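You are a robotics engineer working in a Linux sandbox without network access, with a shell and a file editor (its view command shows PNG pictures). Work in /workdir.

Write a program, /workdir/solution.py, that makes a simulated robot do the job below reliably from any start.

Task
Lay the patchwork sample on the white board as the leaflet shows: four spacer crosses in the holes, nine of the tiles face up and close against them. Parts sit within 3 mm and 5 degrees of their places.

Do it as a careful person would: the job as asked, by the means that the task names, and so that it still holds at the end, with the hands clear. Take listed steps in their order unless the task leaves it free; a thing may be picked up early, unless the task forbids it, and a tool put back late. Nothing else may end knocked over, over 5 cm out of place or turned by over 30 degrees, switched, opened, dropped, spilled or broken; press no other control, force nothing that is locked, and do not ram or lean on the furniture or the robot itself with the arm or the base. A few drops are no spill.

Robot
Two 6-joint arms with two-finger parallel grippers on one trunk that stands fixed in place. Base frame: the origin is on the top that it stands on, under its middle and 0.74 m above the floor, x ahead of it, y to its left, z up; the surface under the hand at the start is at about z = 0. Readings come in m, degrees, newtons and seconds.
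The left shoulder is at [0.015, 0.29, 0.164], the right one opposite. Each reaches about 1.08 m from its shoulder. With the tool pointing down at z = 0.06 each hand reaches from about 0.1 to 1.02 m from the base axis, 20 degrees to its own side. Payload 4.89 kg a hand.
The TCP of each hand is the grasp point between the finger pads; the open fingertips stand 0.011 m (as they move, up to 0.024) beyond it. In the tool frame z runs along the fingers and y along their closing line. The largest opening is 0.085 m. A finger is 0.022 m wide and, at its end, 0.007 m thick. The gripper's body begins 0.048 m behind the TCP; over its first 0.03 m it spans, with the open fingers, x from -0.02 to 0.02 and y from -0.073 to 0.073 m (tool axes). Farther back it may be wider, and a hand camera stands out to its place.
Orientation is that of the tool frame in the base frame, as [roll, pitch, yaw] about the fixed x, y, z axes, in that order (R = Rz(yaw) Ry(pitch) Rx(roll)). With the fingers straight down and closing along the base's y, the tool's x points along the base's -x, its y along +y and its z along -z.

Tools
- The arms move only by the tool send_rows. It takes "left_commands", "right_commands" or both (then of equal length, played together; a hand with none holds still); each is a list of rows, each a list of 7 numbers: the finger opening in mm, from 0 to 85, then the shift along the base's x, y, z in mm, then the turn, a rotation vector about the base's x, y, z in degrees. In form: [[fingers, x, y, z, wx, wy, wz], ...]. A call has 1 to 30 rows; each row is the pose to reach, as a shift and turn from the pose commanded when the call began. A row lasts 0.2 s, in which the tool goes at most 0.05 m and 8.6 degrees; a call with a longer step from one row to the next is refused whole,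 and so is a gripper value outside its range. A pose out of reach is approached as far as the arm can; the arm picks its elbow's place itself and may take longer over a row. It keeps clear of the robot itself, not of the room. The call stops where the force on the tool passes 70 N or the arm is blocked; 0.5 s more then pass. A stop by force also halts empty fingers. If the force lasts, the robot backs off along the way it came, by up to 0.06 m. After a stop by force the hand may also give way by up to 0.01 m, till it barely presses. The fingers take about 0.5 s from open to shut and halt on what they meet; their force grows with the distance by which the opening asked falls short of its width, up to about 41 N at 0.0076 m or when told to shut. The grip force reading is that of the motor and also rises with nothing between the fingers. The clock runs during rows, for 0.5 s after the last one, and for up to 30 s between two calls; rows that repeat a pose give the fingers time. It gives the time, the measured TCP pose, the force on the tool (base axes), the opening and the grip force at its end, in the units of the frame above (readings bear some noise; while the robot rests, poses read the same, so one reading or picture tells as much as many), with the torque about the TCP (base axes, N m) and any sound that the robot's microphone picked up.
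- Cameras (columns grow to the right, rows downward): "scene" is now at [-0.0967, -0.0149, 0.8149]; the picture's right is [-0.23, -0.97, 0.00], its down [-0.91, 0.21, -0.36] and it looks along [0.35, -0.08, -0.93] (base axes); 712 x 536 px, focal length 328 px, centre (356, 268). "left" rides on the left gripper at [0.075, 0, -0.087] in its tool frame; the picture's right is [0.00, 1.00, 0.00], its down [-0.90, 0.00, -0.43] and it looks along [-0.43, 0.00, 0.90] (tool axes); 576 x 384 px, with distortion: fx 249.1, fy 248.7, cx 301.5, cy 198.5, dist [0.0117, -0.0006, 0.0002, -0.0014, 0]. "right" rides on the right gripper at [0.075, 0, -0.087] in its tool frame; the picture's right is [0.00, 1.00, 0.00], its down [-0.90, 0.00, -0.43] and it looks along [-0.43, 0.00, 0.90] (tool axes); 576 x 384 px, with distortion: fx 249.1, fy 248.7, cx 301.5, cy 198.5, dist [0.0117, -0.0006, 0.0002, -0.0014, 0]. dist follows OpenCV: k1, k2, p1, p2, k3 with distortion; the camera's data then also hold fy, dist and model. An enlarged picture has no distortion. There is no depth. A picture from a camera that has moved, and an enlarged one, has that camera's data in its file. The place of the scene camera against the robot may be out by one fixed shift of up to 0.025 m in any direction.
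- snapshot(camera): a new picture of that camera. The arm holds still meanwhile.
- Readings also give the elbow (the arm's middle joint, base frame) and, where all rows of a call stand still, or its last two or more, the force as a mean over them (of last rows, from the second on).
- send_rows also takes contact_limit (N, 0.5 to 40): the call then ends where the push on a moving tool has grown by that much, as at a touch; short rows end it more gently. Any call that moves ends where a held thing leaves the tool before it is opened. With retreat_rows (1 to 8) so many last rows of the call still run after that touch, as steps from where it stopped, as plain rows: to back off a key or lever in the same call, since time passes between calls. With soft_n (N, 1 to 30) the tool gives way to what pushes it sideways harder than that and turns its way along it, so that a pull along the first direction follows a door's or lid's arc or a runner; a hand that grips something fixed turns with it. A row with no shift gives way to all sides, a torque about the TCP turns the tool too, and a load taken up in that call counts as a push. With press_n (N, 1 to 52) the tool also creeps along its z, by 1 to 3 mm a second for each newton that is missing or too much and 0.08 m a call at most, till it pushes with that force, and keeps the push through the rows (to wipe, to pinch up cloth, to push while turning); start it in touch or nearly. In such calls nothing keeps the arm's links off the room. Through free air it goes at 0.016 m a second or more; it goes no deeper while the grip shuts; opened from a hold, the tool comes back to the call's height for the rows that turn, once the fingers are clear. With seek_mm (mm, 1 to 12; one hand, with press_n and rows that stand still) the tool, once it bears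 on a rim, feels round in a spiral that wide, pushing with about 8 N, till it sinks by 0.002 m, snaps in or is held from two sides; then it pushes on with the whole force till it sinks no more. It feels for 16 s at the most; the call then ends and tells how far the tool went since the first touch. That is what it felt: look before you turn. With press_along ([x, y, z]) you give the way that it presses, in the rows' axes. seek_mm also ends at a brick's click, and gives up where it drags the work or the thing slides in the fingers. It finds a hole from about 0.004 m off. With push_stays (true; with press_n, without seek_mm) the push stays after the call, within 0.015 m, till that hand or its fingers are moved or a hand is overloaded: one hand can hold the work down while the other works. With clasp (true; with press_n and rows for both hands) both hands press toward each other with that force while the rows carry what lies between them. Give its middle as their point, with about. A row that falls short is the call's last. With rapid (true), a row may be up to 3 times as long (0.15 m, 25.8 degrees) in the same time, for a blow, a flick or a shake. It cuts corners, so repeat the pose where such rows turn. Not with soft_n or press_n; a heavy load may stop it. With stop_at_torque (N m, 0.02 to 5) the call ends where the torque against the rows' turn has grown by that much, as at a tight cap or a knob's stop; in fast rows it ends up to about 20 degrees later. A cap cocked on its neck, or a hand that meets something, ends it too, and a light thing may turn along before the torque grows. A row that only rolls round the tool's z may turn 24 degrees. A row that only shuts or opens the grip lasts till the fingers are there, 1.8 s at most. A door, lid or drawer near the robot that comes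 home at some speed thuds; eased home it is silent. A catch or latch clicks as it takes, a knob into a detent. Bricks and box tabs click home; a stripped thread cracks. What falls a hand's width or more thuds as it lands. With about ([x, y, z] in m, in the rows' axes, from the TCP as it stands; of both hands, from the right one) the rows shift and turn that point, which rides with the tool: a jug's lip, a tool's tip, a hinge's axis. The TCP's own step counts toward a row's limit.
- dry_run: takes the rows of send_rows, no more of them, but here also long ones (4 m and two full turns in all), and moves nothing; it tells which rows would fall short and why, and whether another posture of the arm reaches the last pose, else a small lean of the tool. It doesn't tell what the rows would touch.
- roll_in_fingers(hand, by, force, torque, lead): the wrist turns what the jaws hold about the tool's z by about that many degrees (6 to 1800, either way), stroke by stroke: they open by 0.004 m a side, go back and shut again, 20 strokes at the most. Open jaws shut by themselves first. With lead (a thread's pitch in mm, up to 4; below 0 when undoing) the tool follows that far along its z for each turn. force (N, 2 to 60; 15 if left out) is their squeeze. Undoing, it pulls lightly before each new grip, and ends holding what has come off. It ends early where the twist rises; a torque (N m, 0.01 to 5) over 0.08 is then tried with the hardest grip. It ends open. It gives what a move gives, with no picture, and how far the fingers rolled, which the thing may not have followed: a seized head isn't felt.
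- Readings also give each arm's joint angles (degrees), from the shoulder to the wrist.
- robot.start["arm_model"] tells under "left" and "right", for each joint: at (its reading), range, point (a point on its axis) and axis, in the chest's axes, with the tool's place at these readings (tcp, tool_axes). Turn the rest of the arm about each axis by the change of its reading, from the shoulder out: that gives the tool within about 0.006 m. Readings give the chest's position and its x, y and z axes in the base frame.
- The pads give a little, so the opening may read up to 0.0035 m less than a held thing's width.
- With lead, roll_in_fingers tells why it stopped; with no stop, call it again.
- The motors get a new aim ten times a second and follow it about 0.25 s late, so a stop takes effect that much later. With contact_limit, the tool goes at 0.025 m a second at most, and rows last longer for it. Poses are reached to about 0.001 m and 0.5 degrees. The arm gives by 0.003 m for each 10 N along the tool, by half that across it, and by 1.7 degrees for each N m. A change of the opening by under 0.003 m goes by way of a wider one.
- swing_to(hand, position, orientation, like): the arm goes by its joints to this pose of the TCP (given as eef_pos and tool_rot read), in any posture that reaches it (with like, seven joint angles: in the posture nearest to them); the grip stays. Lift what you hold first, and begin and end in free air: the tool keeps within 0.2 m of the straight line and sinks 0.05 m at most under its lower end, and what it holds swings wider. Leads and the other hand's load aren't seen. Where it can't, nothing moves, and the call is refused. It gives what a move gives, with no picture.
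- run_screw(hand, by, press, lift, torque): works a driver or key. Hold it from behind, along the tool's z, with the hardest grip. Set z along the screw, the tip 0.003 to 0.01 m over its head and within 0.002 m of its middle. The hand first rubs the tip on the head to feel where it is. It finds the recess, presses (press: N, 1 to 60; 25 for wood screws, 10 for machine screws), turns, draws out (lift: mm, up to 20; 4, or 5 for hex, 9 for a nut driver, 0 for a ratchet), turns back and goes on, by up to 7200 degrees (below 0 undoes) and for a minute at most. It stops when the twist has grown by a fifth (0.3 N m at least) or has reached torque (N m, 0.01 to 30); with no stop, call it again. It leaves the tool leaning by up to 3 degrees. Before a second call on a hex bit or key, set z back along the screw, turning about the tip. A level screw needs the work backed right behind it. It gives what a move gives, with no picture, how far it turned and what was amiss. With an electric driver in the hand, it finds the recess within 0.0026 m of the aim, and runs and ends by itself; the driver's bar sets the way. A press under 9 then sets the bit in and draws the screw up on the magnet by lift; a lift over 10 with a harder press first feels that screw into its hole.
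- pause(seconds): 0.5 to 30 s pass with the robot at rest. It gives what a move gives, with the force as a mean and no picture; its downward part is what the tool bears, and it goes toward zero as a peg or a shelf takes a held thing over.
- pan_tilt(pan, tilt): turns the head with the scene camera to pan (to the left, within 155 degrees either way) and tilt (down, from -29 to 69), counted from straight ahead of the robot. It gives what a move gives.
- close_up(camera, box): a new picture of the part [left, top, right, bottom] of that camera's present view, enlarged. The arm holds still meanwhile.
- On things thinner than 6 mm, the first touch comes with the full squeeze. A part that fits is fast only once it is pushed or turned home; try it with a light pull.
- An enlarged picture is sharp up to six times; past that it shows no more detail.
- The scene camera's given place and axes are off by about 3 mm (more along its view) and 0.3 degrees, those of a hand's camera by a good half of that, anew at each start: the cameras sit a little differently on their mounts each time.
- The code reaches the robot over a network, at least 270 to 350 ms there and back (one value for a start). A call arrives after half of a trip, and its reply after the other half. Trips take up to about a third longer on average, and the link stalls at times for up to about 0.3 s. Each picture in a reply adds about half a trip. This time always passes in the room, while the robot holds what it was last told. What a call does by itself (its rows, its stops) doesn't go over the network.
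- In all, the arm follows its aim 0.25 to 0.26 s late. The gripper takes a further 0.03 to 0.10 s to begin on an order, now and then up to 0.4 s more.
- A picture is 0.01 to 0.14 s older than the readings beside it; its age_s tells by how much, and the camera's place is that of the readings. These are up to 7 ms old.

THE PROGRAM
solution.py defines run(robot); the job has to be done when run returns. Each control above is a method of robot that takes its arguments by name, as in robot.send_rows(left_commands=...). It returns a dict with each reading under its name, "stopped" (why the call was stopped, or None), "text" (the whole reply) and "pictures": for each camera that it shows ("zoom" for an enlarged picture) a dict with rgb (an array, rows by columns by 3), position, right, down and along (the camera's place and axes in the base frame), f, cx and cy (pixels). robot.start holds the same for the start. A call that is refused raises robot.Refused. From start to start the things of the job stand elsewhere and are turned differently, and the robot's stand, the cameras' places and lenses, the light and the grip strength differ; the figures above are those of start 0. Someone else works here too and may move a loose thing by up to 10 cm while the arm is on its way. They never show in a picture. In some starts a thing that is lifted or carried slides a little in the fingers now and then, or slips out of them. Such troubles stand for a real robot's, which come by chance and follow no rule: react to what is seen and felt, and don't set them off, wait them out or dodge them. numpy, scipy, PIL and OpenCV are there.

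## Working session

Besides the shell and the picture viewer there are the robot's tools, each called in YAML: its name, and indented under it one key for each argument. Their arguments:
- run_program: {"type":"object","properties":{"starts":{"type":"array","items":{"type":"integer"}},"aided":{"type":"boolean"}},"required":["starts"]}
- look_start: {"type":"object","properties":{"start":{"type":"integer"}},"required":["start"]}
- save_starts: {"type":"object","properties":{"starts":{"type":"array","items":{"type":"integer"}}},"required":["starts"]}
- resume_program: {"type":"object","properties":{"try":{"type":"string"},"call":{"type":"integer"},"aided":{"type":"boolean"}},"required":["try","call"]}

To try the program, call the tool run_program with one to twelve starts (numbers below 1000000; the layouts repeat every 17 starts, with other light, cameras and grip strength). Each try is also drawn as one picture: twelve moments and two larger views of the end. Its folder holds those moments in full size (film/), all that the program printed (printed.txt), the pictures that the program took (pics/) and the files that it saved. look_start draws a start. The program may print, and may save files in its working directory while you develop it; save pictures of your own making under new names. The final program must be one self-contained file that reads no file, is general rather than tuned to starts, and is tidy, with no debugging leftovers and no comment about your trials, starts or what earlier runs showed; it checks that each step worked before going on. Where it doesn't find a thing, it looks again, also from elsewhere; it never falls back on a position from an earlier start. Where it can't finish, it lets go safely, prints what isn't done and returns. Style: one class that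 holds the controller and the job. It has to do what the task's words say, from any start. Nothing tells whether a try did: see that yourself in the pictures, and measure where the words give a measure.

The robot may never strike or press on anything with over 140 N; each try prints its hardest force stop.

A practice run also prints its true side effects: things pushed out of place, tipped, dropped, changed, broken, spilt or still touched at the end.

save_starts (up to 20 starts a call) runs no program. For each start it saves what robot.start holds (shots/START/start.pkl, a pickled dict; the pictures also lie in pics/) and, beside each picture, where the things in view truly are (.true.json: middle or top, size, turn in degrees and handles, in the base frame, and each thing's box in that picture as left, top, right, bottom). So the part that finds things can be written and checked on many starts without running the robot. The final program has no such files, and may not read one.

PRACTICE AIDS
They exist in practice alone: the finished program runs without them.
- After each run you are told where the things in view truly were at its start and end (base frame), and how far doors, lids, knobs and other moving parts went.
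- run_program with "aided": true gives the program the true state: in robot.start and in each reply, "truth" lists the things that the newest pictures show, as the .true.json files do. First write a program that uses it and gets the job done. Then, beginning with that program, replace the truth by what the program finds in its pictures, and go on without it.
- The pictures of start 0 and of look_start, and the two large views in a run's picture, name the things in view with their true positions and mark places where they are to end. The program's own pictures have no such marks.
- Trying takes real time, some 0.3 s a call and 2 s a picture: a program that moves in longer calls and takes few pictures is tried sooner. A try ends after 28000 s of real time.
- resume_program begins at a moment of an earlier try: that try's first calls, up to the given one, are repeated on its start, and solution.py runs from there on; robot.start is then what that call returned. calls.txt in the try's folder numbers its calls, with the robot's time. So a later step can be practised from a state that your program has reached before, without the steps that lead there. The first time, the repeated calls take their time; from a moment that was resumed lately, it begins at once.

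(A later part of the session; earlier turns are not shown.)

```bash
cd /workdir; cat dev/p2_vision.py
```

```text
# ---------------------------------------------------------------- pictures
# A view holds rgb, f, centre and the camera's pose, whose axes are right, down and along.

def camera_pose(picture):
    axes = np.array([picture["right"], picture["down"], picture["along"]]).T
    return frame(picture["position"], Rotation.from_matrix(axes).as_rotvec())


def project(view, points):
    local = (np.asarray(points) - view.pose[:3, 3]) @ view.pose[:3, :3]
    return local[..., :2] / np.maximum(local[..., 2:], 1e-3) * view.f + view.centre


def level_hit(view, pixels, z):
    """Where the rays through these pixels meet the level z."""
    rays = np.insert((np.asarray(pixels) - view.centre) / view.f, 2, 1.0, -1) @ view.pose[:3, :3].T
    return view.pose[:3, 3] + rays * (z - view.pose[2, 3]) / rays[..., 2:]


def inside(view, pixels):
    return ((pixels > 1) & (pixels < np.array(view.rgb.shape[1::-1]) - 2)).all(-1)


def sample(view, image, points):
    """The image under a table of points; NaN outside the picture."""
    return cv2.remap(image, project(view, points).astype(np.float32), None, cv2.INTER_LINEAR,
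                     borderValue=(np.nan,) * 3)


def pixel_size(view, place):
    return np.linalg.norm(place - view.pose[:3, 3]) / view.f


def smoothed(view, image, place, width):
    """The image blurred over a width that is measured at a place in the room."""
    return cv2.GaussianBlur(image, (0, 0), max(width / pixel_size(view, place), 0.5))


def lattice(half_x, half_y, step):
    """A table of points round the origin: x grows by row, y by column."""
    x, y = (np.arange(-round(half / step), round(half / step) + 1) * step for half in (half_x, half_y))
    return np.dstack(np.broadcast_arrays(x[:, None], y, 0.0))


TABLE = lattice(0.37, 0.62, 0.002) + (0.25, 0, 0)
# Levels of redness: the table is less red than GREEN, the board than PALE, and all but a cross than ORANGE.
GREEN, PALE, ORANGE = -0.15, 0.2, 0.43


def redness(rgb):
    return np.log((rgb[..., 0] + 4) / (rgb[..., 1] + 4))


# ---------------------------------------------------------------- board and signs
# An outline is a list of rectangles: middle, half sizes, and the width of the
# contrasting band along the edge, which is negative where the inside is the darker side.

HOLE_OUTLINE = [(0, 0, HOLE / 2, HOLE / 2, -0.003)]
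BOARD_OUTLINE = [(0, 0, BOARD_HALF, BOARD_HALF, 0.02)] + [
    (a * PITCH / 2, b * PITCH / 2, HOLE / 2, HOLE / 2, -0.003) for a, b in CORNERS]
LEAFLET_OUTLINE = [(LEAFLET[1] / 2, 0, LEAFLET[1] / 2, LEAFLET[0] / 2, 0.008)]
LEAFLET_PRINT = lattice(LEAFLET[1] / 2 - 0.02, LEAFLET[0] / 2, 0.01) + (LEAFLET[1] / 2, 0, 0)
CARD_OUTLINE = [(CARD[1] / 2, 0, CARD[1] / 2, CARD[0] / 2, 0.007)] + [
    (CARD_MIDDLE + a * CARD_PITCH, b * CARD_PITCH, CARD_CELL / 2, CARD_CELL / 2, -0.0018) for a, b in SLOTS]


def edge_points(outline, band, spacing):
    """Pairs of points across the edges: those on the bright side, and those on the dark side."""
    bright, dark = [], []
    for *middle, half_x, half_y, widest in outline:
        inward = np.clip(widest, -band, band)
        for normal in np.array(EDGES):
            depth, length = (half_x, half_y) if normal[0] else (half_y, half_x)
            count = int(np.clip(2 * length / spacing, 2, 24))
            edge = middle + normal * depth + np.outer(np.linspace(-0.8, 0.8, count) * length, normal[::-1])
            bright.append(edge - normal * inward)
            dark.append(edge + normal * inward)
    return [np.insert(np.vstack(points), 2, 0.0, 1) for points in (bright, dark)]


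def fit_outline(view, outline, poses, bands, freedom):
    """The pose that best fits an outline, searched from coarse to fine, and its contrast.

    freedom scales the trial shifts and turns (base axes) with the width of the band.
    """
    random = np.random.default_rng(0)
    for band in np.geomspace(*bands, 14):
        red = smoothed(view, view.rgb[..., 0], poses[:, :3, 3].mean(0), band / 3)
        pairs = edge_points(outline, band, 4 * band)
        scores = []
        for part in np.array_split(poses, 1 + len(poses) // 4000):
            bright, dark = (sample(view, red, carried(part, points)) for points in pairs)
            scores.append((np.sqrt(np.fmax(bright - dark, 0) + 9) - 3).mean(1))
        scores = np.concatenate(scores)
        best = poses[np.argsort(-scores)[:25]]
        poses = np.repeat(best, 40, 0)
        trials = random.normal(size=(len(poses), 6)) * freedom * band / 3
        trials[::40] = 0
        poses[:, :3, 3] += trials[:, :3]
        poses[:, :3, :3] = Rotation.from_rotvec(trials[:, 3:]).as_matrix() @ poses[:, :3, :3]
    return best[0], scores.max()


def pose_grid(xs, ys, z, yaws, lean=0.0):
    turns = np.array([spun(yaw) @ frame(rotvec=(0, -lean, 0)) for yaw in yaws])
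    poses = np.tile(turns, (len(xs), len(ys), 1, 1, 1))
    poses[..., 0, 3], poses[..., 1, 3], poses[..., 2, 3] = xs[:, None, None], ys[:, None], z
    return poses.reshape(-1, 4, 4)


def find_board(view, middle, reach):
    poses = pose_grid(middle[0] + np.arange(-reach, reach, 0.008), middle[1] + np.arange(-reach, reach, 0.008),
                      BOARD_Z, np.arange(-40, 41, 5) * DEG)
    return fit_outline(view, BOARD_OUTLINE, poses, (0.012, 0.0008), [1, 1, 3, 0, 0, 8])


def find_sign(view, outline):
    poses = pose_grid(np.arange(0.35, 0.68, 0.006), np.arange(-0.55, 0.55, 0.006), 0.01,
                      np.arange(-36, 37, 4) * DEG, np.pi / 2 - SIGN_LEAN)
    return fit_outline(view, outline, poses, (0.007, 0.002), [1, 1, 0.5, 0, 0, 8])


def find_holes(view, board, reach):
    """The pixels of the four holes of a board that lies within reach of the given pose."""
    span = np.arange(-reach, reach, 0.002)
    poses = pose_grid(board[0, 3] + span, board[1, 3] + span, BOARD_Z, [heading(board)])
    board = fit_outline(view, BOARD_OUTLINE[1:], poses, (0.003, 0.0005), [1, 1, 4, 0, 0, 15])[0]
    fits = [fit_outline(view, HOLE_OUTLINE, hole_pose(board, corner)[None], (0.0008, 0.0002), [1, 1, 0, 0, 0, 0])
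            for corner in CORNERS]
    return project(view, [pose[:3, 3] for pose, _ in fits])


def fit_mounts(mounts, board, sightings):
    """The cameras' mounts and the board's pose that explain sightings of the holes, and the error left."""
    def solution(x):
        changes = dict(zip(HANDS, x[3:].reshape(2, 2, 3)))
        return {hand: mounts[hand] @ frame(*changes[hand]) for hand in HANDS}, moved(board @ spun(x[2]), (*x[:2], 0))

    def errors(x):
        cameras, place = solution(x)
        holes = np.array([hole_pose(place, corner)[:3, 3] for corner in CORNERS])
        offsets = [level_hit(SimpleNamespace(pose=tool @ cameras[hand], f=view.f, centre=view.centre), pixels, BOARD_Z)
                   - holes for hand, tool, view, pixels in sightings]
        return np.r_[np.ravel(offsets), x[3:] * 0.02] * 1000

    fit = least_squares(errors, np.zeros(15), loss="soft_l1", f_scale=0.15, x_scale=0.001)
    return *solution(fit.x), np.percentile(np.abs(fit.fun), 90) / 1000


# ---------------------------------------------------------------- tiles

FACE_STEP = 0.00025
FACE = lattice(TILE / 2, TILE / 2, FACE_STEP)
TILE_CORNERS = SIGNS * (TILE, TILE, TILE_THICK) / 2 - UP * TILE_THICK / 2
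TILE_POINTS = np.vstack([FACE[::8, ::8].reshape(-1, 3), TILE_CORNERS])


def texture(patch, width):
    """The pattern in a patch of a face, free of brightness and soft shadows; width is in samples."""
    patch = np.nan_to_num(patch, nan=np.nanmean(patch) if np.isfinite(patch).any() else 0.0)
    detail = cv2.GaussianBlur(patch, (0, 0), width) - cv2.GaussianBlur(patch, (0, 0), 12)
    return detail / (detail.std() + 0.1)


def match_faces(view, faces, middle, reach):
    """For each face, the level pose within reach of middle at which the picture is most like it."""
    step = 5 * FACE_STEP
    grey = smoothed(view, view.rgb.mean(2), middle, 0.6 * step)
    small = {slot: cv2.GaussianBlur(face, (0, 0), 3)[9:-9:5, 9:-9:5].copy() for slot, face in faces.items()}
    points = lattice(reach + TILE / 2, reach + TILE / 2, step)
    grain = np.random.default_rng(0).normal(0, 3, points.shape[:2]).astype(np.float32)
    best = {slot: (-1.0, None) for slot in faces}
    for yaw in np.arange(0, 180, 5) * DEG:
        turned = frame(middle) @ spun(yaw)
        plan = np.nan_to_num(sample(view, grey, carried(turned, points))) + grain
        for slot, face in small.items():
            _, score, _, (column, row) = cv2.minMaxLoc(cv2.matchTemplate(plan, face, cv2.TM_CCOEFF_NORMED))
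            if score > best[slot][0]:
                best[slot] = score, turned @ frame(points[row + len(face) // 2, column + len(face) // 2])
    return best


def fit_face(view, face, pose, level=False):
    """Refines a tile's pose; also gives the correlation of picture and face."""
    points, face = FACE[4:-4:2, 4:-4:2], cv2.GaussianBlur(face, (0, 0), 1)[4:-4:2, 4:-4:2]
    grey = smoothed(view, view.rgb.mean(2), pose[:3, 3], FACE_STEP)
    steps = np.diag([0.0002, 0.0002, 0.0005, 0.01, 0.01, 0.01])[[0, 1, 5] if level else slice(None)]

    def seen(change, width):
        return texture(sample(view, grey, carried(pose @ frame(change[:3], change[3:]), points)), width).ravel()

    for width in (3.5, 3.5, 3.5, 3.5, 2, 2, 2, 1, 1, 1):
        wanted, now = texture(face, width).ravel(), seen(np.zeros(6), width)
        slopes = np.array([seen(step, width) - seen(-step, width) for step in steps]) / 2
        weighted = slopes / (1 + 2 * (wanted - now) ** 2)
        change = np.linalg.solve(weighted @ slopes.T + 0.1 * np.eye(len(steps)), weighted @ (wanted - now)) @ steps
        pose = pose @ frame(change[:3], change[3:])
    return pose, np.mean(wanted * seen(np.zeros(6), 1))


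def new_tile(slot, pose):
    return SimpleNamespace(name=f"{NAMES[slot]} tile", slot=slot, pose=pose, points=TILE_POINTS, corners=TILE_CORNERS,
                           grasps=tile_grasps, openings=(0.064, 0.058), widths=(0.047, 0.055), squeeze=0.040)


def underside(part, pose):
    return carried(pose, part.points)[:, 2].min()


def tile_grasps(tile):
    """Tool poses that take a tile by two sides, with the fingertips just off the ground, and their costs."""
    styles = [(0, 0), (10, 0), (20, 0), (30, 0), (40, 0), (0, 0.016), (15, 0.012), (30, 0.012), (45, 0.011)]
    styles += [(-lean, -back) for lean, back in styles[1:]]
    for turned, (lean, back) in itertools.product(quarter_turns(tile), styles):
        tips = (-back, 0, 0.003 + FINGER_HALF * abs(np.sin(lean * DEG)) - TILE_THICK)
        yield turned @ tool_down(tips, 0, lean * DEG) @ frame(-UP * fingertip(TILE)), abs(lean) / 10 + abs(back) * 200


# ---------------------------------------------------------------- crosses

CROSS_CORNERS = np.array([SIGNS * (x, y, (high - low) / 2) + UP * (high + low) / 2 for x, y, low, high in CROSS_BOXES])
CROSS_POINTS = np.vstack([CROSS_CORNERS[:, k] * share + CROSS_CORNERS[:, k + 1] * (1 - share)
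                          for k in (0, 2, 4, 6) for share in np.linspace(0, 1, 6)] + [np.zeros(3)])
CROSS_MIDDLE = UP * CROSS_TOP / 2


def lying(tilt, roll):
    """A cross that lies on its arms and its handle, with its middle over the origin."""
    pose = frame(rotvec=(0, tilt, 0)) @ spun(roll)
    return moved(pose, -carried(pose, CROSS_MIDDLE) * (1, 1, 0) - UP * carried(pose, CROSS_CORNERS)[..., 2].min())


# The ways a cross comes to rest: on the table, in a hole, on a tile, on the board or the stand.
LYING = [lying(101.3 * DEG, 45 * DEG), lying(104.7 * DEG, 0)]
CROSS_RESTS = ([spun(yaw * DEG) @ frame(UP * z) for z in (0, BOARD_Z - PEG, BOARD_Z) for yaw in range(0, 90, 10)]
               + [spun(yaw * DEG) @ frame(UP * z) @ pose for z in (0, TILE_THICK, BOARD_Z, BOARD_Z + TILE_THICK)
                  for pose in LYING for yaw in range(0, 360, 15)])


def apart(first, second):
    """The distance between the middles of two crosses."""
    return np.linalg.norm(carried(first, CROSS_MIDDLE) - carried(second, CROSS_MIDDLE))


def hull_distance(corners, pixels):
    """How far pixels lie outside the convex hull of the corners; negative inside."""
    hull = corners[cv2.convexHull(corners.astype(np.float32), returnPoints=False)[:, 0]]
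    edges = np.roll(hull, -1, 0) - hull
    normals = edges[:, ::-1] * (1, -1) / np.linalg.norm(edges, axis=1)[:, None]
    return (pixels @ normals.T - (hull * normals).sum(1)).max(1)


def orange_outlines(view, level=ORANGE):
    """The outlines of the orange patches that are large enough to be crosses."""
    red = cv2.resize(redness(cv2.GaussianBlur(view.rgb, (0, 0), 0.7)), None, fx=2, fy=2)
    outlines = []
    for contour in cv2.findContours((red > level).astype(np.uint8), cv2.RETR_EXTERNAL, cv2.CHAIN_APPROX_NONE)[0]:
        pixels = contour[:, 0] / 2 - 0.25
        scale = pixel_size(view, level_hit(view, pixels.mean(0), BOARD_Z))
        if cv2.contourArea(contour) * (scale / 2) ** 2 > 0.00008:
            outlines.append(pixels[np.linspace(0, len(pixels) - 1, 160).astype(int)])
    return outlines


def outline_errors(view, pixels, cross):
    distances = [hull_distance(corners, pixels) for corners in project(view, carried(cross, CROSS_CORNERS))]
    return np.min(distances, 0) * pixel_size(view, carried(cross, CROSS_MIDDLE))


def fit_cross(view, pixels, cross, axes, freedom):
    """Fits a cross to its outline by shifts and turns of about the size of freedom, in the given axes."""
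    pivot = moved(axes, carried(cross, CROSS_MIDDLE) - axes[:3, 3])
    held = np.linalg.inv(pivot) @ cross

    def posed(x):
        return pivot @ frame(*(x[:6] * freedom).reshape(2, 3)) @ held

    def misses(x):
        return outline_errors(view, pixels, posed(x)) - x[6] * 0.0003

    best = least_squares(lambda x: np.r_[np.arcsinh(misses(x) / 0.0002) / 2, x], np.zeros(7), max_nfev=25).x
    return posed(best), np.abs(misses(best)).mean() + abs(best[6]) * 0.00005


def find_cross(view, pixels):
    """The resting cross that best explains an outline and what is seen round it, and the mean error."""
    middle = (pixels.min(0) + pixels.max(0)) / 2
    columns, rows = np.clip(middle + (pixels - middle) * 1.3, 0, np.array(view.rgb.shape[1::-1]) - 1).astype(int).T
    table = np.mean(redness(view.rgb[rows, columns]) < GREEN)

    def cost(cross, error):
        return error + 0.0003 * abs(table - (carried(cross, CROSS_POINTS)[:, 2].min() < 0.004))

    guesses = []
    for cross in CROSS_RESTS:
        centre = carried(cross, CROSS_MIDDLE)
        cross = moved(cross, level_hit(view, middle, centre[2]) - centre)
        corners = project(view, carried(cross, CROSS_CORNERS)).reshape(-1, 2)
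        ends = level_hit(view, [middle, (corners.min(0) + corners.max(0)) / 2], centre[2])
        cross = moved(cross, ends[0] - ends[1])
        guesses.append((cross, np.abs(outline_errors(view, pixels, cross)).mean()))
    fits = [fit_cross(view, pixels, cross, np.eye(4), [0.01, 0.01, 0, 0, 0, 0.5])
            for cross, _ in sorted(guesses, key=lambda guess: cost(*guess))[:14]]
    return min(fits, key=lambda fit: cost(*fit))


def new_cross(pose):
    return SimpleNamespace(name="cross", slot=None, pose=pose, points=CROSS_POINTS, corners=CROSS_CORNERS[:, ::7].reshape(-1, 3),
                           grasps=cross_grasps, openings=(0.032, 0.024), widths=(0.008, 0.016), squeeze=0.0)


def cross_grasps(cross):
    """Tool poses that take a cross by its handle, clear of its arms, and their costs."""
    back = frame(-UP * fingertip(0.012))
    if cross[2, 2] > 0.7:
        for turned, lean, above in itertools.product(quarter_turns(cross), (0, 15, -15, 30, -30), (0.002, 0.006)):
            tips = UP * (ARMS_TOP + above + FINGER_HALF * abs(np.sin(lean * DEG)))
            yield turned @ tool_down(tips, np.pi / 4, lean * DEG) @ back, abs(lean) / 10
        return
    ground = carried(cross, CROSS_CORNERS)[..., 2].min()
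    along = frame((*cross[:2, 3], ground)) @ spun(np.arctan2(cross[1, 2], cross[0, 2]))
    for yaw, lean in np.array([(0, 54), (0, 42), (0, 30), (0, 15), (0, 0), (180, 0)]) * DEG:
        tips = (0.0191 + FINGER_HALF * np.cos(lean), 0, 0.0015 + FINGER_HALF * np.sin(lean))
        yield along @ tool_down(tips, yaw, -lean) @ back, 2 - 2 * lean
```

```bash
cd /workdir; cat dev/p3_motion.py dev/p4_look.py
```

```text
# ---------------------------------------------------------------- the job

class Trouble(Exception):
    """A step did not work; the message tells what was seen or felt."""


class Patchwork:
    """The controller and the job."""

    def __init__(self, robot):
        self.robot = robot
        self.state = dict(robot.start)
        chest = np.array(self.state["chest position"])
        self.shoulder = {hand: chest + robot.start["arm_model"][hand]["point"][0] for hand in HANDS}
        self.aim = {hand: self.tool(hand) for hand in HANDS}
        self.opening = {hand: WIDE for hand in HANDS}
        self.mount = {hand: np.linalg.inv(self.tool(hand)) @ camera_pose(robot.start["pictures"][hand])
                      for hand in HANDS}
        self.gains = {camera: np.ones(3) for camera in (*HANDS, "scene")}
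        self.scene_camera = None
        self.board = None
        self.signs = []  # the leaflet and the card: pose and size
        self.faces = {}  # the pattern that belongs in each slot
        self.tiles = {}  # where the tile for each slot was last seen
        self.crosses = []
        self.bare = None  # where on TABLE nothing stands but known parts
        self.held = None  # the hand that holds a part, the part, the tool in its frame, and where it was taken
        self.trying, self.tried = [], []  # hand and tool pose, of the present move and of those that led to trouble

    # ------------------------------------------------------------ moving

    def tool(self, hand):
        turn = Rotation.from_euler("xyz", self.state[hand + "_tool_rot"], degrees=True)
        return frame(self.state[hand + "_eef_pos"], turn.as_rotvec())

    def joints(self, hand):
        return np.delete(self.state[hand + "_joint angles"], 2) * DEG

    def gap(self, hand):
        return self.state[hand + "_finger_gap"]

    def rows(self, hand, poses):
        aim = self.aim[hand]
        rows = [np.r_[self.opening[hand] * 1000, (pose - aim)[:3, 3] * 1000, turn_between(aim, pose) / DEG]
                for pose in poses]
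        return {hand + "_commands": np.round(rows, 3).tolist()}

    def send(self, hand, poses, **options):
        """Plays the poses as rows; tells whether the last one was reached."""
        reply = self.robot.send_rows(**self.rows(hand, poses), **options)
        self.state.update(reply)
        tool = self.tool(hand)
        reached = (not reply["stopped"] and "press_n" not in options
                   and distance(tool, poses[-1]) < 0.005 and angle(tool, poses[-1]) < 2 * DEG)
        self.aim[hand] = poses[-1] if reached else tool
        return reached

    def follow(self, hand, poses, step, **options):
        """Follows a dense path that begins at the present aim."""
        poses = spaced(np.array(poses), step, 7 * DEG)
        for first in range(0, len(poses), 20):
            part = poses[first:first + 20]
            if not self.send(hand, part + part[-1:], **options):
                return False
        return True

    def line(self, hand, goal, step=0.02, **options):
        start = self.aim[hand]
        count = 2 + int(4 * max(distance(start, goal) / step, angle(start, goal) / (7 * DEG)))
        return self.follow(hand, [blend(start, goal, share) for share in np.linspace(0, 1, count)], step, **options)

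    def load(self, hand):
        """Balls in the tool frame that fill the hand and the corners of what it holds."""
        local = hand_balls(self.opening[hand])
        if self.held and self.held.hand == hand:
            corners = carried(np.linalg.inv(self.held.grip), self.held.part.corners)
            local = np.vstack([local, np.insert(corners, 3, 0.002, 1)])
        return local

    def room(self, hand, joints, partner=None):
        """For each joint set, by how much the arm has more room than it needs."""
        other = partner_of(hand)
        partner = self.joints(other) if partner is None else partner
        trunk, forearm, wrist = arm_balls(self.shoulder[hand], joints, self.load(hand))
        moving = np.concatenate([trunk[:, 6:], forearm, wrist], 1)
        standing = np.concatenate(arm_balls(self.shoulder[other], partner[None], hand_balls(WIDE)), 1)
        rooms = [room_between(trunk, wrist) - 0.037,
                 room_between(forearm, wrist[:, 11:]) - 0.020,
                 room_between(moving, MAST) - 0.010,
                 room_between(moving, standing) - 0.034,
                 0.68 - (np.abs(moving[..., 1]) + moving[..., 3]).max(1),
                 np.minimum(joints - JOINT_LOW, JOINT_HIGH - joints).min(1)]
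        rooms += [room_to_sign(moving, pose, size) - 0.012 for pose, size in self.signs]
        return np.nan_to_num(np.min(rooms, 0), nan=-1.0)

    def route(self, hand, goal):
        """A free path of tool poses to a joint set: straight if possible, else by way of one stop."""
        shoulder, start, load = self.shoulder[hand], self.joints(hand), self.load(hand)
        ends = np.array([start, goal])
        tools = tool_poses(shoulder, ends)
        needed = min(0.0, self.room(hand, ends).min()) - 0.003
        floor = min(lowest(tools, load).min(), 0.1)

        def leg(first, last):
            for joints in (straight_joints(shoulder, first, last, 300), np.linspace(first, last, 300)):
                if self.room(hand, joints[::8]).min() > needed and np.abs(np.diff(joints, axis=0)).max() < 2 * DEG:
                    poses = tool_poses(shoulder, joints)
                    sag = np.maximum(floor - lowest(poses, load), 0)
                    if sag.max() < 0.03:
                        poses[:, 2, 3] += sag
                        return list(poses)
            return []

        path = leg(start, goal)
        if path:
            return path
        places = np.array(list(itertools.product((0.2, 0.28, 0.36), np.arange(-0.42, 0.43, 0.07),
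                                                 (0.10, 0.16, 0.25, 0.35, 0.45))))
        places = places[np.argsort(np.linalg.norm(places[:, None] - tools[:, :3, 3], axis=2).sum(1))]
        stops = joints_for(shoulder, np.array([tool_down(place, 0) for place in places]))
        stops = np.array([np.r_[stop[:5], roll] for stop in stops for roll in (ends[:, 5].mean(), *ends[:, 5])])
        for stop in stops[self.room(hand, stops) > 0]:
            there = leg(start, stop)
            onward = there and leg(stop, goal)
            if onward:
                return there + onward
        raise Trouble(f"the {hand} arm finds no free way")

    def travel(self, hand, goal, step=0.04):
        """Goes to a tool pose or a joint set round whatever stands in the way."""
        if goal.ndim == 2:
            path = self.route(hand, joints_for(self.shoulder[hand], goal[None])[0]) + [goal]
        else:
            path = self.route(hand, goal)
        if not self.follow(hand, path, step):
            raise Trouble(f"the {hand} arm did not get through: {self.state['stopped'] or 'it fell short'}")

    def park(self, hand, posture):
        if np.abs(self.joints(hand) - posture).max() > 3 * DEG:
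            self.travel(hand, posture)

    def make_way(self, hand, posture=REST):
        """Parks the other arm, so that this one can work."""
        other = partner_of(hand)
        if self.tool(other)[2, 3] > 0.45 and np.abs(self.joints(other) - posture).max() > 3 * DEG:
            if self.room(other, np.linspace(self.joints(other), posture, 20)).min() < 0:
                self.park(hand, REST)
        self.park(other, posture)

    def set_opening(self, hand, opening, rows=3):
        if opening != self.opening[hand]:
            steps = np.linspace(self.opening[hand], opening, rows + 1)[1:].tolist() + [opening] * 3
            self.opening[hand] = opening
            commands = [[step * 1000, 0, 0, 0, 0, 0, 0] for step in steps]
            self.state.update(self.robot.send_rows(**{hand + "_commands": commands}))

    def settle(self, hand, goal, shift=0.0006, turn=0.5 * DEG):
        """Comes to a pose precisely. The arm ignores tiny steps, so each trial begins with a hop."""
        for _ in range(8):
            tool = self.tool(hand)
            if distance(tool, goal) < shift and angle(tool, goal) < turn:
                return
            aim = frame(rotvec=0.8 * turn_between(tool, goal)) @ self.aim[hand]
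            aim[:3, 3] = (self.aim[hand] + 0.8 * (goal - tool))[:3, 3]
            hop = moved(aim @ spun(1.5 * DEG * (angle(tool, goal) > turn)), UP * 0.003)
            self.send(hand, [hop, hop, aim, aim, aim])

    def creep(self, hand, direction, force, rows, **options):
        """Creeps on with a limited push; tells how far the tool went."""
        before = self.tool(hand)
        along = np.asarray(direction) / np.linalg.norm(direction)
        self.send(hand, [self.aim[hand]] * rows, press_n=force, press_along=along.tolist(), **options)
        return (self.tool(hand) - before)[:3, 3] @ along

    # ------------------------------------------------------------ looking

    def look(self, camera, points):
        """A view of the scene camera or a hand's camera, enlarged to these points."""
        if camera in HANDS:
            self.state.update(self.robot.pause(seconds=0.5))
        pose = self.tool(camera) @ self.mount[camera] if camera in HANDS else self.scene_camera
        lens = self.robot.start["pictures"][camera]
        size = np.array(lens["rgb"].shape[1::-1], float)
        pixels = project(SimpleNamespace(pose=pose, f=lens["f"], centre=(lens["cx"], lens["cy"])), points)
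        pixels = np.clip(pixels.reshape(-1, 2), 0, size)
        half = size / 2 * max((np.ptp(pixels, axis=0) / size).max(), 1 / 6)
        middle = np.clip((pixels.min(0) + pixels.max(0)) / 2, half, size - half)
        box = np.clip(np.r_[middle - half, middle + half], 0, np.tile(size, 2))
        picture = self.robot.close_up(camera=camera, box=box.tolist())["pictures"]["zoom"]
        return SimpleNamespace(rgb=np.float32(picture["rgb"] * self.gains[camera]), pose=pose, f=picture["f"],
                               centre=np.array([picture["cx"], picture["cy"]]) - 0.5)

    def look_round(self, camera, place, half):
        return self.look(camera, place + lattice(half, half, half))

    def read_signs(self):
        """Finds the board, the leaflet and the card, and takes the nine faces from the card."""
        self.robot.pan_tilt(pan=0, tilt=69)
        self.scene_camera = camera_pose(self.robot.snapshot(camera="scene")["pictures"]["scene"])
        overview = self.look("scene", [(0.1, -0.55, 0), (0.1, 0.55, 0), (0.75, 0, 0.28)])
        board = find_board(overview, (0.33, 0), 0.25)[0]
        view = self.look_round("scene", board[:3, 3], 0.14)
        board, contrast = find_board(view, board[:2, 3], 0.02)
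        if contrast < 3:
            raise Trouble("the board is not seen")
        self.balance("scene", view, board)
        self.board = raised(board, BOARD_Z)
        self.scene_camera = overview.pose = moved(self.scene_camera, UP * (BOARD_Z - board[2, 3]))
        leaflet, card = (find_sign(overview, outline)[0] for outline in (LEAFLET_OUTLINE, CARD_OUTLINE))
        view = self.look("scene", carried(card @ frame((CARD_MIDDLE, 0, 0)), lattice(0.12, 0.12, 0.12)))
        card, contrast = fit_outline(view, CARD_OUTLINE[1:], card[None], (0.003, 0.0004), [1, 1, 1, 8, 8, 8])
        if contrast < 3:
            raise Trouble("the card is not seen")
        self.signs = [(leaflet, LEAFLET), (card, CARD)]
        for slot in SLOTS:
            cell = card @ frame((CARD_MIDDLE + slot[0] * CARD_PITCH, slot[1] * CARD_PITCH, 0))
            self.faces[slot] = sample(view, view.rgb.mean(2), carried(cell, FACE * CARD_CELL / TILE))

    def calibrate(self):
        """Looks at the holes from several sides to learn the hand cameras' mounts and the board's pose."""
        mounts, board, sightings = self.mount, self.board, []
        for hand in HANDS:
            self.make_way(hand)
            ahead = np.arctan2(*(board[:3, 3] - self.shoulder[hand])[1::-1])
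            for aside, height, turn, lean in ((0, 0.11, 0, 0), (0, 0.05, -115, 0), (0.04, 0.11, 0, 0), (0, 0.04, 0, 0),
                                              (0, 0.05, 115, 0), (-0.04, 0.11, 0, 0), (0, 0.06, 0, -25)):
                self.travel(hand, tool_down(carried(board, (0, aside, height)), ahead + turn * DEG, lean * DEG))
                reach = 0.040 if height > 0.1 else 0.010
                view = self.look_round(hand, board[:3, 3], PITCH / 2 + HOLE + reach)
                sightings.append((hand, self.tool(hand), view, find_holes(view, board, reach)))
                self.mount, board, error = fit_mounts(mounts, board, sightings)
            self.balance(hand, view, board)
        if error > 0.0005:
            self.mount = mounts
            raise Trouble(f"the hand cameras' views of the holes disagree by {error * 1000:.1f} mm")
        change = board @ np.linalg.inv(self.board)
        self.board, self.scene_camera = board, change @ self.scene_camera
        self.signs = [(change @ pose, size) for pose, size in self.signs]

    def balance(self, camera, view, board):
        """Sets a camera's colours so that the board looks white."""
        white = np.nanmedian(sample(view, view.rgb, carried(board, lattice(0.02, 0.02, 0.002))), (0, 1))
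        self.gains[camera] = self.gains[camera] * white.mean() / white

    def survey(self):
        """Finds the parts and the bare table anew with the scene camera."""
        for hand in HANDS:
            self.park(hand, REST)
        view = self.look_round("scene", self.board[:3, 3], 0.11)
        handle = UP * (CROSS_TOP - 0.004) + lattice(0.002, 0.002, 0.001)
        self.crosses = [cross for cross in self.crosses if self.hole_of(cross)
                        and np.median(sample(view, redness(view.rgb), carried(cross.pose, handle))) > ORANGE]
        self.tiles = {}
        self.bare = np.zeros(TABLE.shape[:2], bool)
        for x, y in itertools.product((0.42, 0.08), (0, -0.39, 0.39)):
            middle = np.array([x, y, TILE_THICK])
            self.note_parts(self.look("scene", middle + lattice(0.21, 0.235, 0.005)), middle, 0.22)

    def search(self, found):
        """Looks over the table with the hand cameras until a missing part is found."""
        for hand, (x, y, yaw) in itertools.product(HANDS, ((0.33, 0.1, 0), (0.33, 0.38, 30), (0.25, 0.2, 180),
                                                           (0.33, 0.45, 130), (0.25, -0.1, 180))):
            if found():
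                return
            side = np.sign(self.shoulder[hand][1])
            self.make_way(hand)
            self.travel(hand, tool_down((x, side * y, 0.25), side * yaw * DEG))
            middle = raised(self.tool(hand), TILE_THICK) @ (-0.08, 0, 0, 1)
            self.note_parts(self.look_round(hand, middle[:3], 0.2), middle[:3], 0.2)

    def note_parts(self, view, middle, reach):
        """Adds the tiles and crosses in a view to the known ones."""
        for slot, (score, tile) in match_faces(view, self.faces, middle, reach).items():
            tile = self.tile_at(view, slot, tile) if score > 0.5 and slot not in self.tiles else None
            if tile is not None:
                self.tiles[slot] = new_tile(slot, tile)
                self.bare |= np.abs(carried(np.linalg.inv(tile), TABLE)[..., :2]).max(2) < TILE / 2 + 0.004
        leaflet = project(view, carried(self.signs[0][0], LEAFLET_PRINT).reshape(-1, 3))
        for pixels in orange_outlines(view):
            if inside(view, pixels).all() and hull_distance(leaflet, pixels).mean() > 0:
                cross, error = find_cross(view, pixels)
                if error < 0.0025 and all(apart(cross, known.pose) > 0.018 for known in self.crosses):
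                    self.crosses.append(new_cross(cross))
        self.note_bare(view)

    def note_bare(self, view):
        """Marks where a view shows the table. Crosses count as table, since their shapes are known."""
        red = redness(cv2.GaussianBlur(view.rgb, (0, 0), 1.0))
        orange = smoothed(view, (red > ORANGE).astype(np.float32), self.board[:3, 3], 0.001) > 0.05
        free = ((red < GREEN) | orange).astype(np.float32)
        for z in (0, TILE_THICK - 0.001):
            self.bare |= sample(view, free, TABLE + UP * z) > 0.5

    def tile_at(self, view, slot, guess):
        """The pose of a tile near a guess, set down on the table or the board if it lies flat; else None."""
        tile, score = fit_face(view, self.faces[slot], guess)
        if tile[2, 2] > np.cos(3 * DEG):
            on_board = np.abs(carried(np.linalg.inv(self.board), tile[:3, 3])[:2]).max() < BOARD_HALF
            z = TILE_THICK + BOARD_Z * on_board
            if abs(tile[2, 3] - z) < 0.001 + 0.012 * distance(tile, view.pose):
                level = frame(level_hit(view, project(view, tile[:3, 3]), z)) @ spun(heading(tile))
                tile, score = fit_face(view, self.faces[slot], level, level=True)
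        return tile if score > 0.7 and tile[2, 2] > 0.7 and -0.01 < tile[2, 3] < 0.07 else None

    def cross_at(self, hand, view, expected, fit):
        """The best fit to the outline of a cross near this pose, as far as the fingers do not hide it."""
        middle, fits = carried(expected, CROSS_MIDDLE), []
        for pixels in orange_outlines(view, PALE) + orange_outlines(view):
            if np.linalg.norm(pixels.mean(0) - project(view, middle)) * pixel_size(view, middle) < 0.02:
                pixels = pixels[inside(view, pixels)]
                for centre, half in finger_boxes(self.gap(hand)):
                    finger = project(view, carried(self.tool(hand), centre + SIGNS * (half + 0.0008)))
                    pixels = pixels[hull_distance(finger, pixels) > 0]
                if len(pixels) > 30:
                    fits.append(fit(pixels))
        return min(fits, key=lambda found: found[1], default=(None, np.inf))

    def see(self, hand, part):
        """Measures a resting part with the hand's camera, near the place where it was last seen."""
        def fit(pixels):
            cross, error = find_cross(view, pixels)
            if error > 0.0008:
                return fit_cross(view, pixels, cross, np.eye(4), [0.01, 0.01, 0.005, 0.3, 0.3, 0.3])[0], error
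            return cross, error

        if part.slot is None:
            view = self.look(hand, carried(part.pose, CROSS_MIDDLE) + SIGNS * 0.026)
            cross, error = self.cross_at(hand, view, part.pose, fit)
            poses = quarter_turns(cross) if error < 0.003 else []
        else:
            view = self.look_round(hand, part.pose[:3, 3], 0.055)
            guess = match_faces(view, {part.slot: self.faces[part.slot]}, part.pose[:3, 3], 0.02)[part.slot][1]
            tile = self.tile_at(view, part.slot, guess)
            poses = [] if tile is None else self.alike(part.slot, tile)
        if not poses:
            raise Trouble(f"the {part.name} is not where it was")
        part.pose = nearest(poses, part.pose)
        self.note_bare(view)

    def see_held(self):
        """Measures anew how the held part sits in the fingers; tells whether it sits as it did."""
        def fit(pixels):
            return fit_cross(view, pixels, expected, self.tool(hand), [0.002, 0.001, 0.002, 0.01, 0.15, 0.03])

        hand, part = self.held.hand, self.held.part
        self.check_hold()
        expected = self.tool(hand) @ np.linalg.inv(self.held.grip)
        if part.slot is None:
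            view = self.look(hand, carried(expected, CROSS_MIDDLE) + SIGNS * 0.018)
            pose, error = self.cross_at(hand, view, expected, fit)
            good = error < 0.0006
        else:
            view = self.look(hand, carried(expected, SIGNS * (0.036, 0.036, 0.008)))
            pose, score = fit_face(view, self.faces[part.slot], expected)
            good = score > 0.7
        if not good:
            raise Trouble(f"the {part.name} does not sit in the fingers as expected")
        self.held.grip = np.linalg.inv(pose) @ self.tool(hand)
        return distance(pose, expected) < 0.0015 and angle(pose, expected) < 3 * DEG

    def alike(self, slot, tile):
        """The poses in which a tile looks the same as in this one."""
        face = texture(self.faces[slot], 3)
        return [pose for k, pose in enumerate(quarter_turns(tile)) if np.mean(face * np.rot90(face, k)) > 0.8]
```

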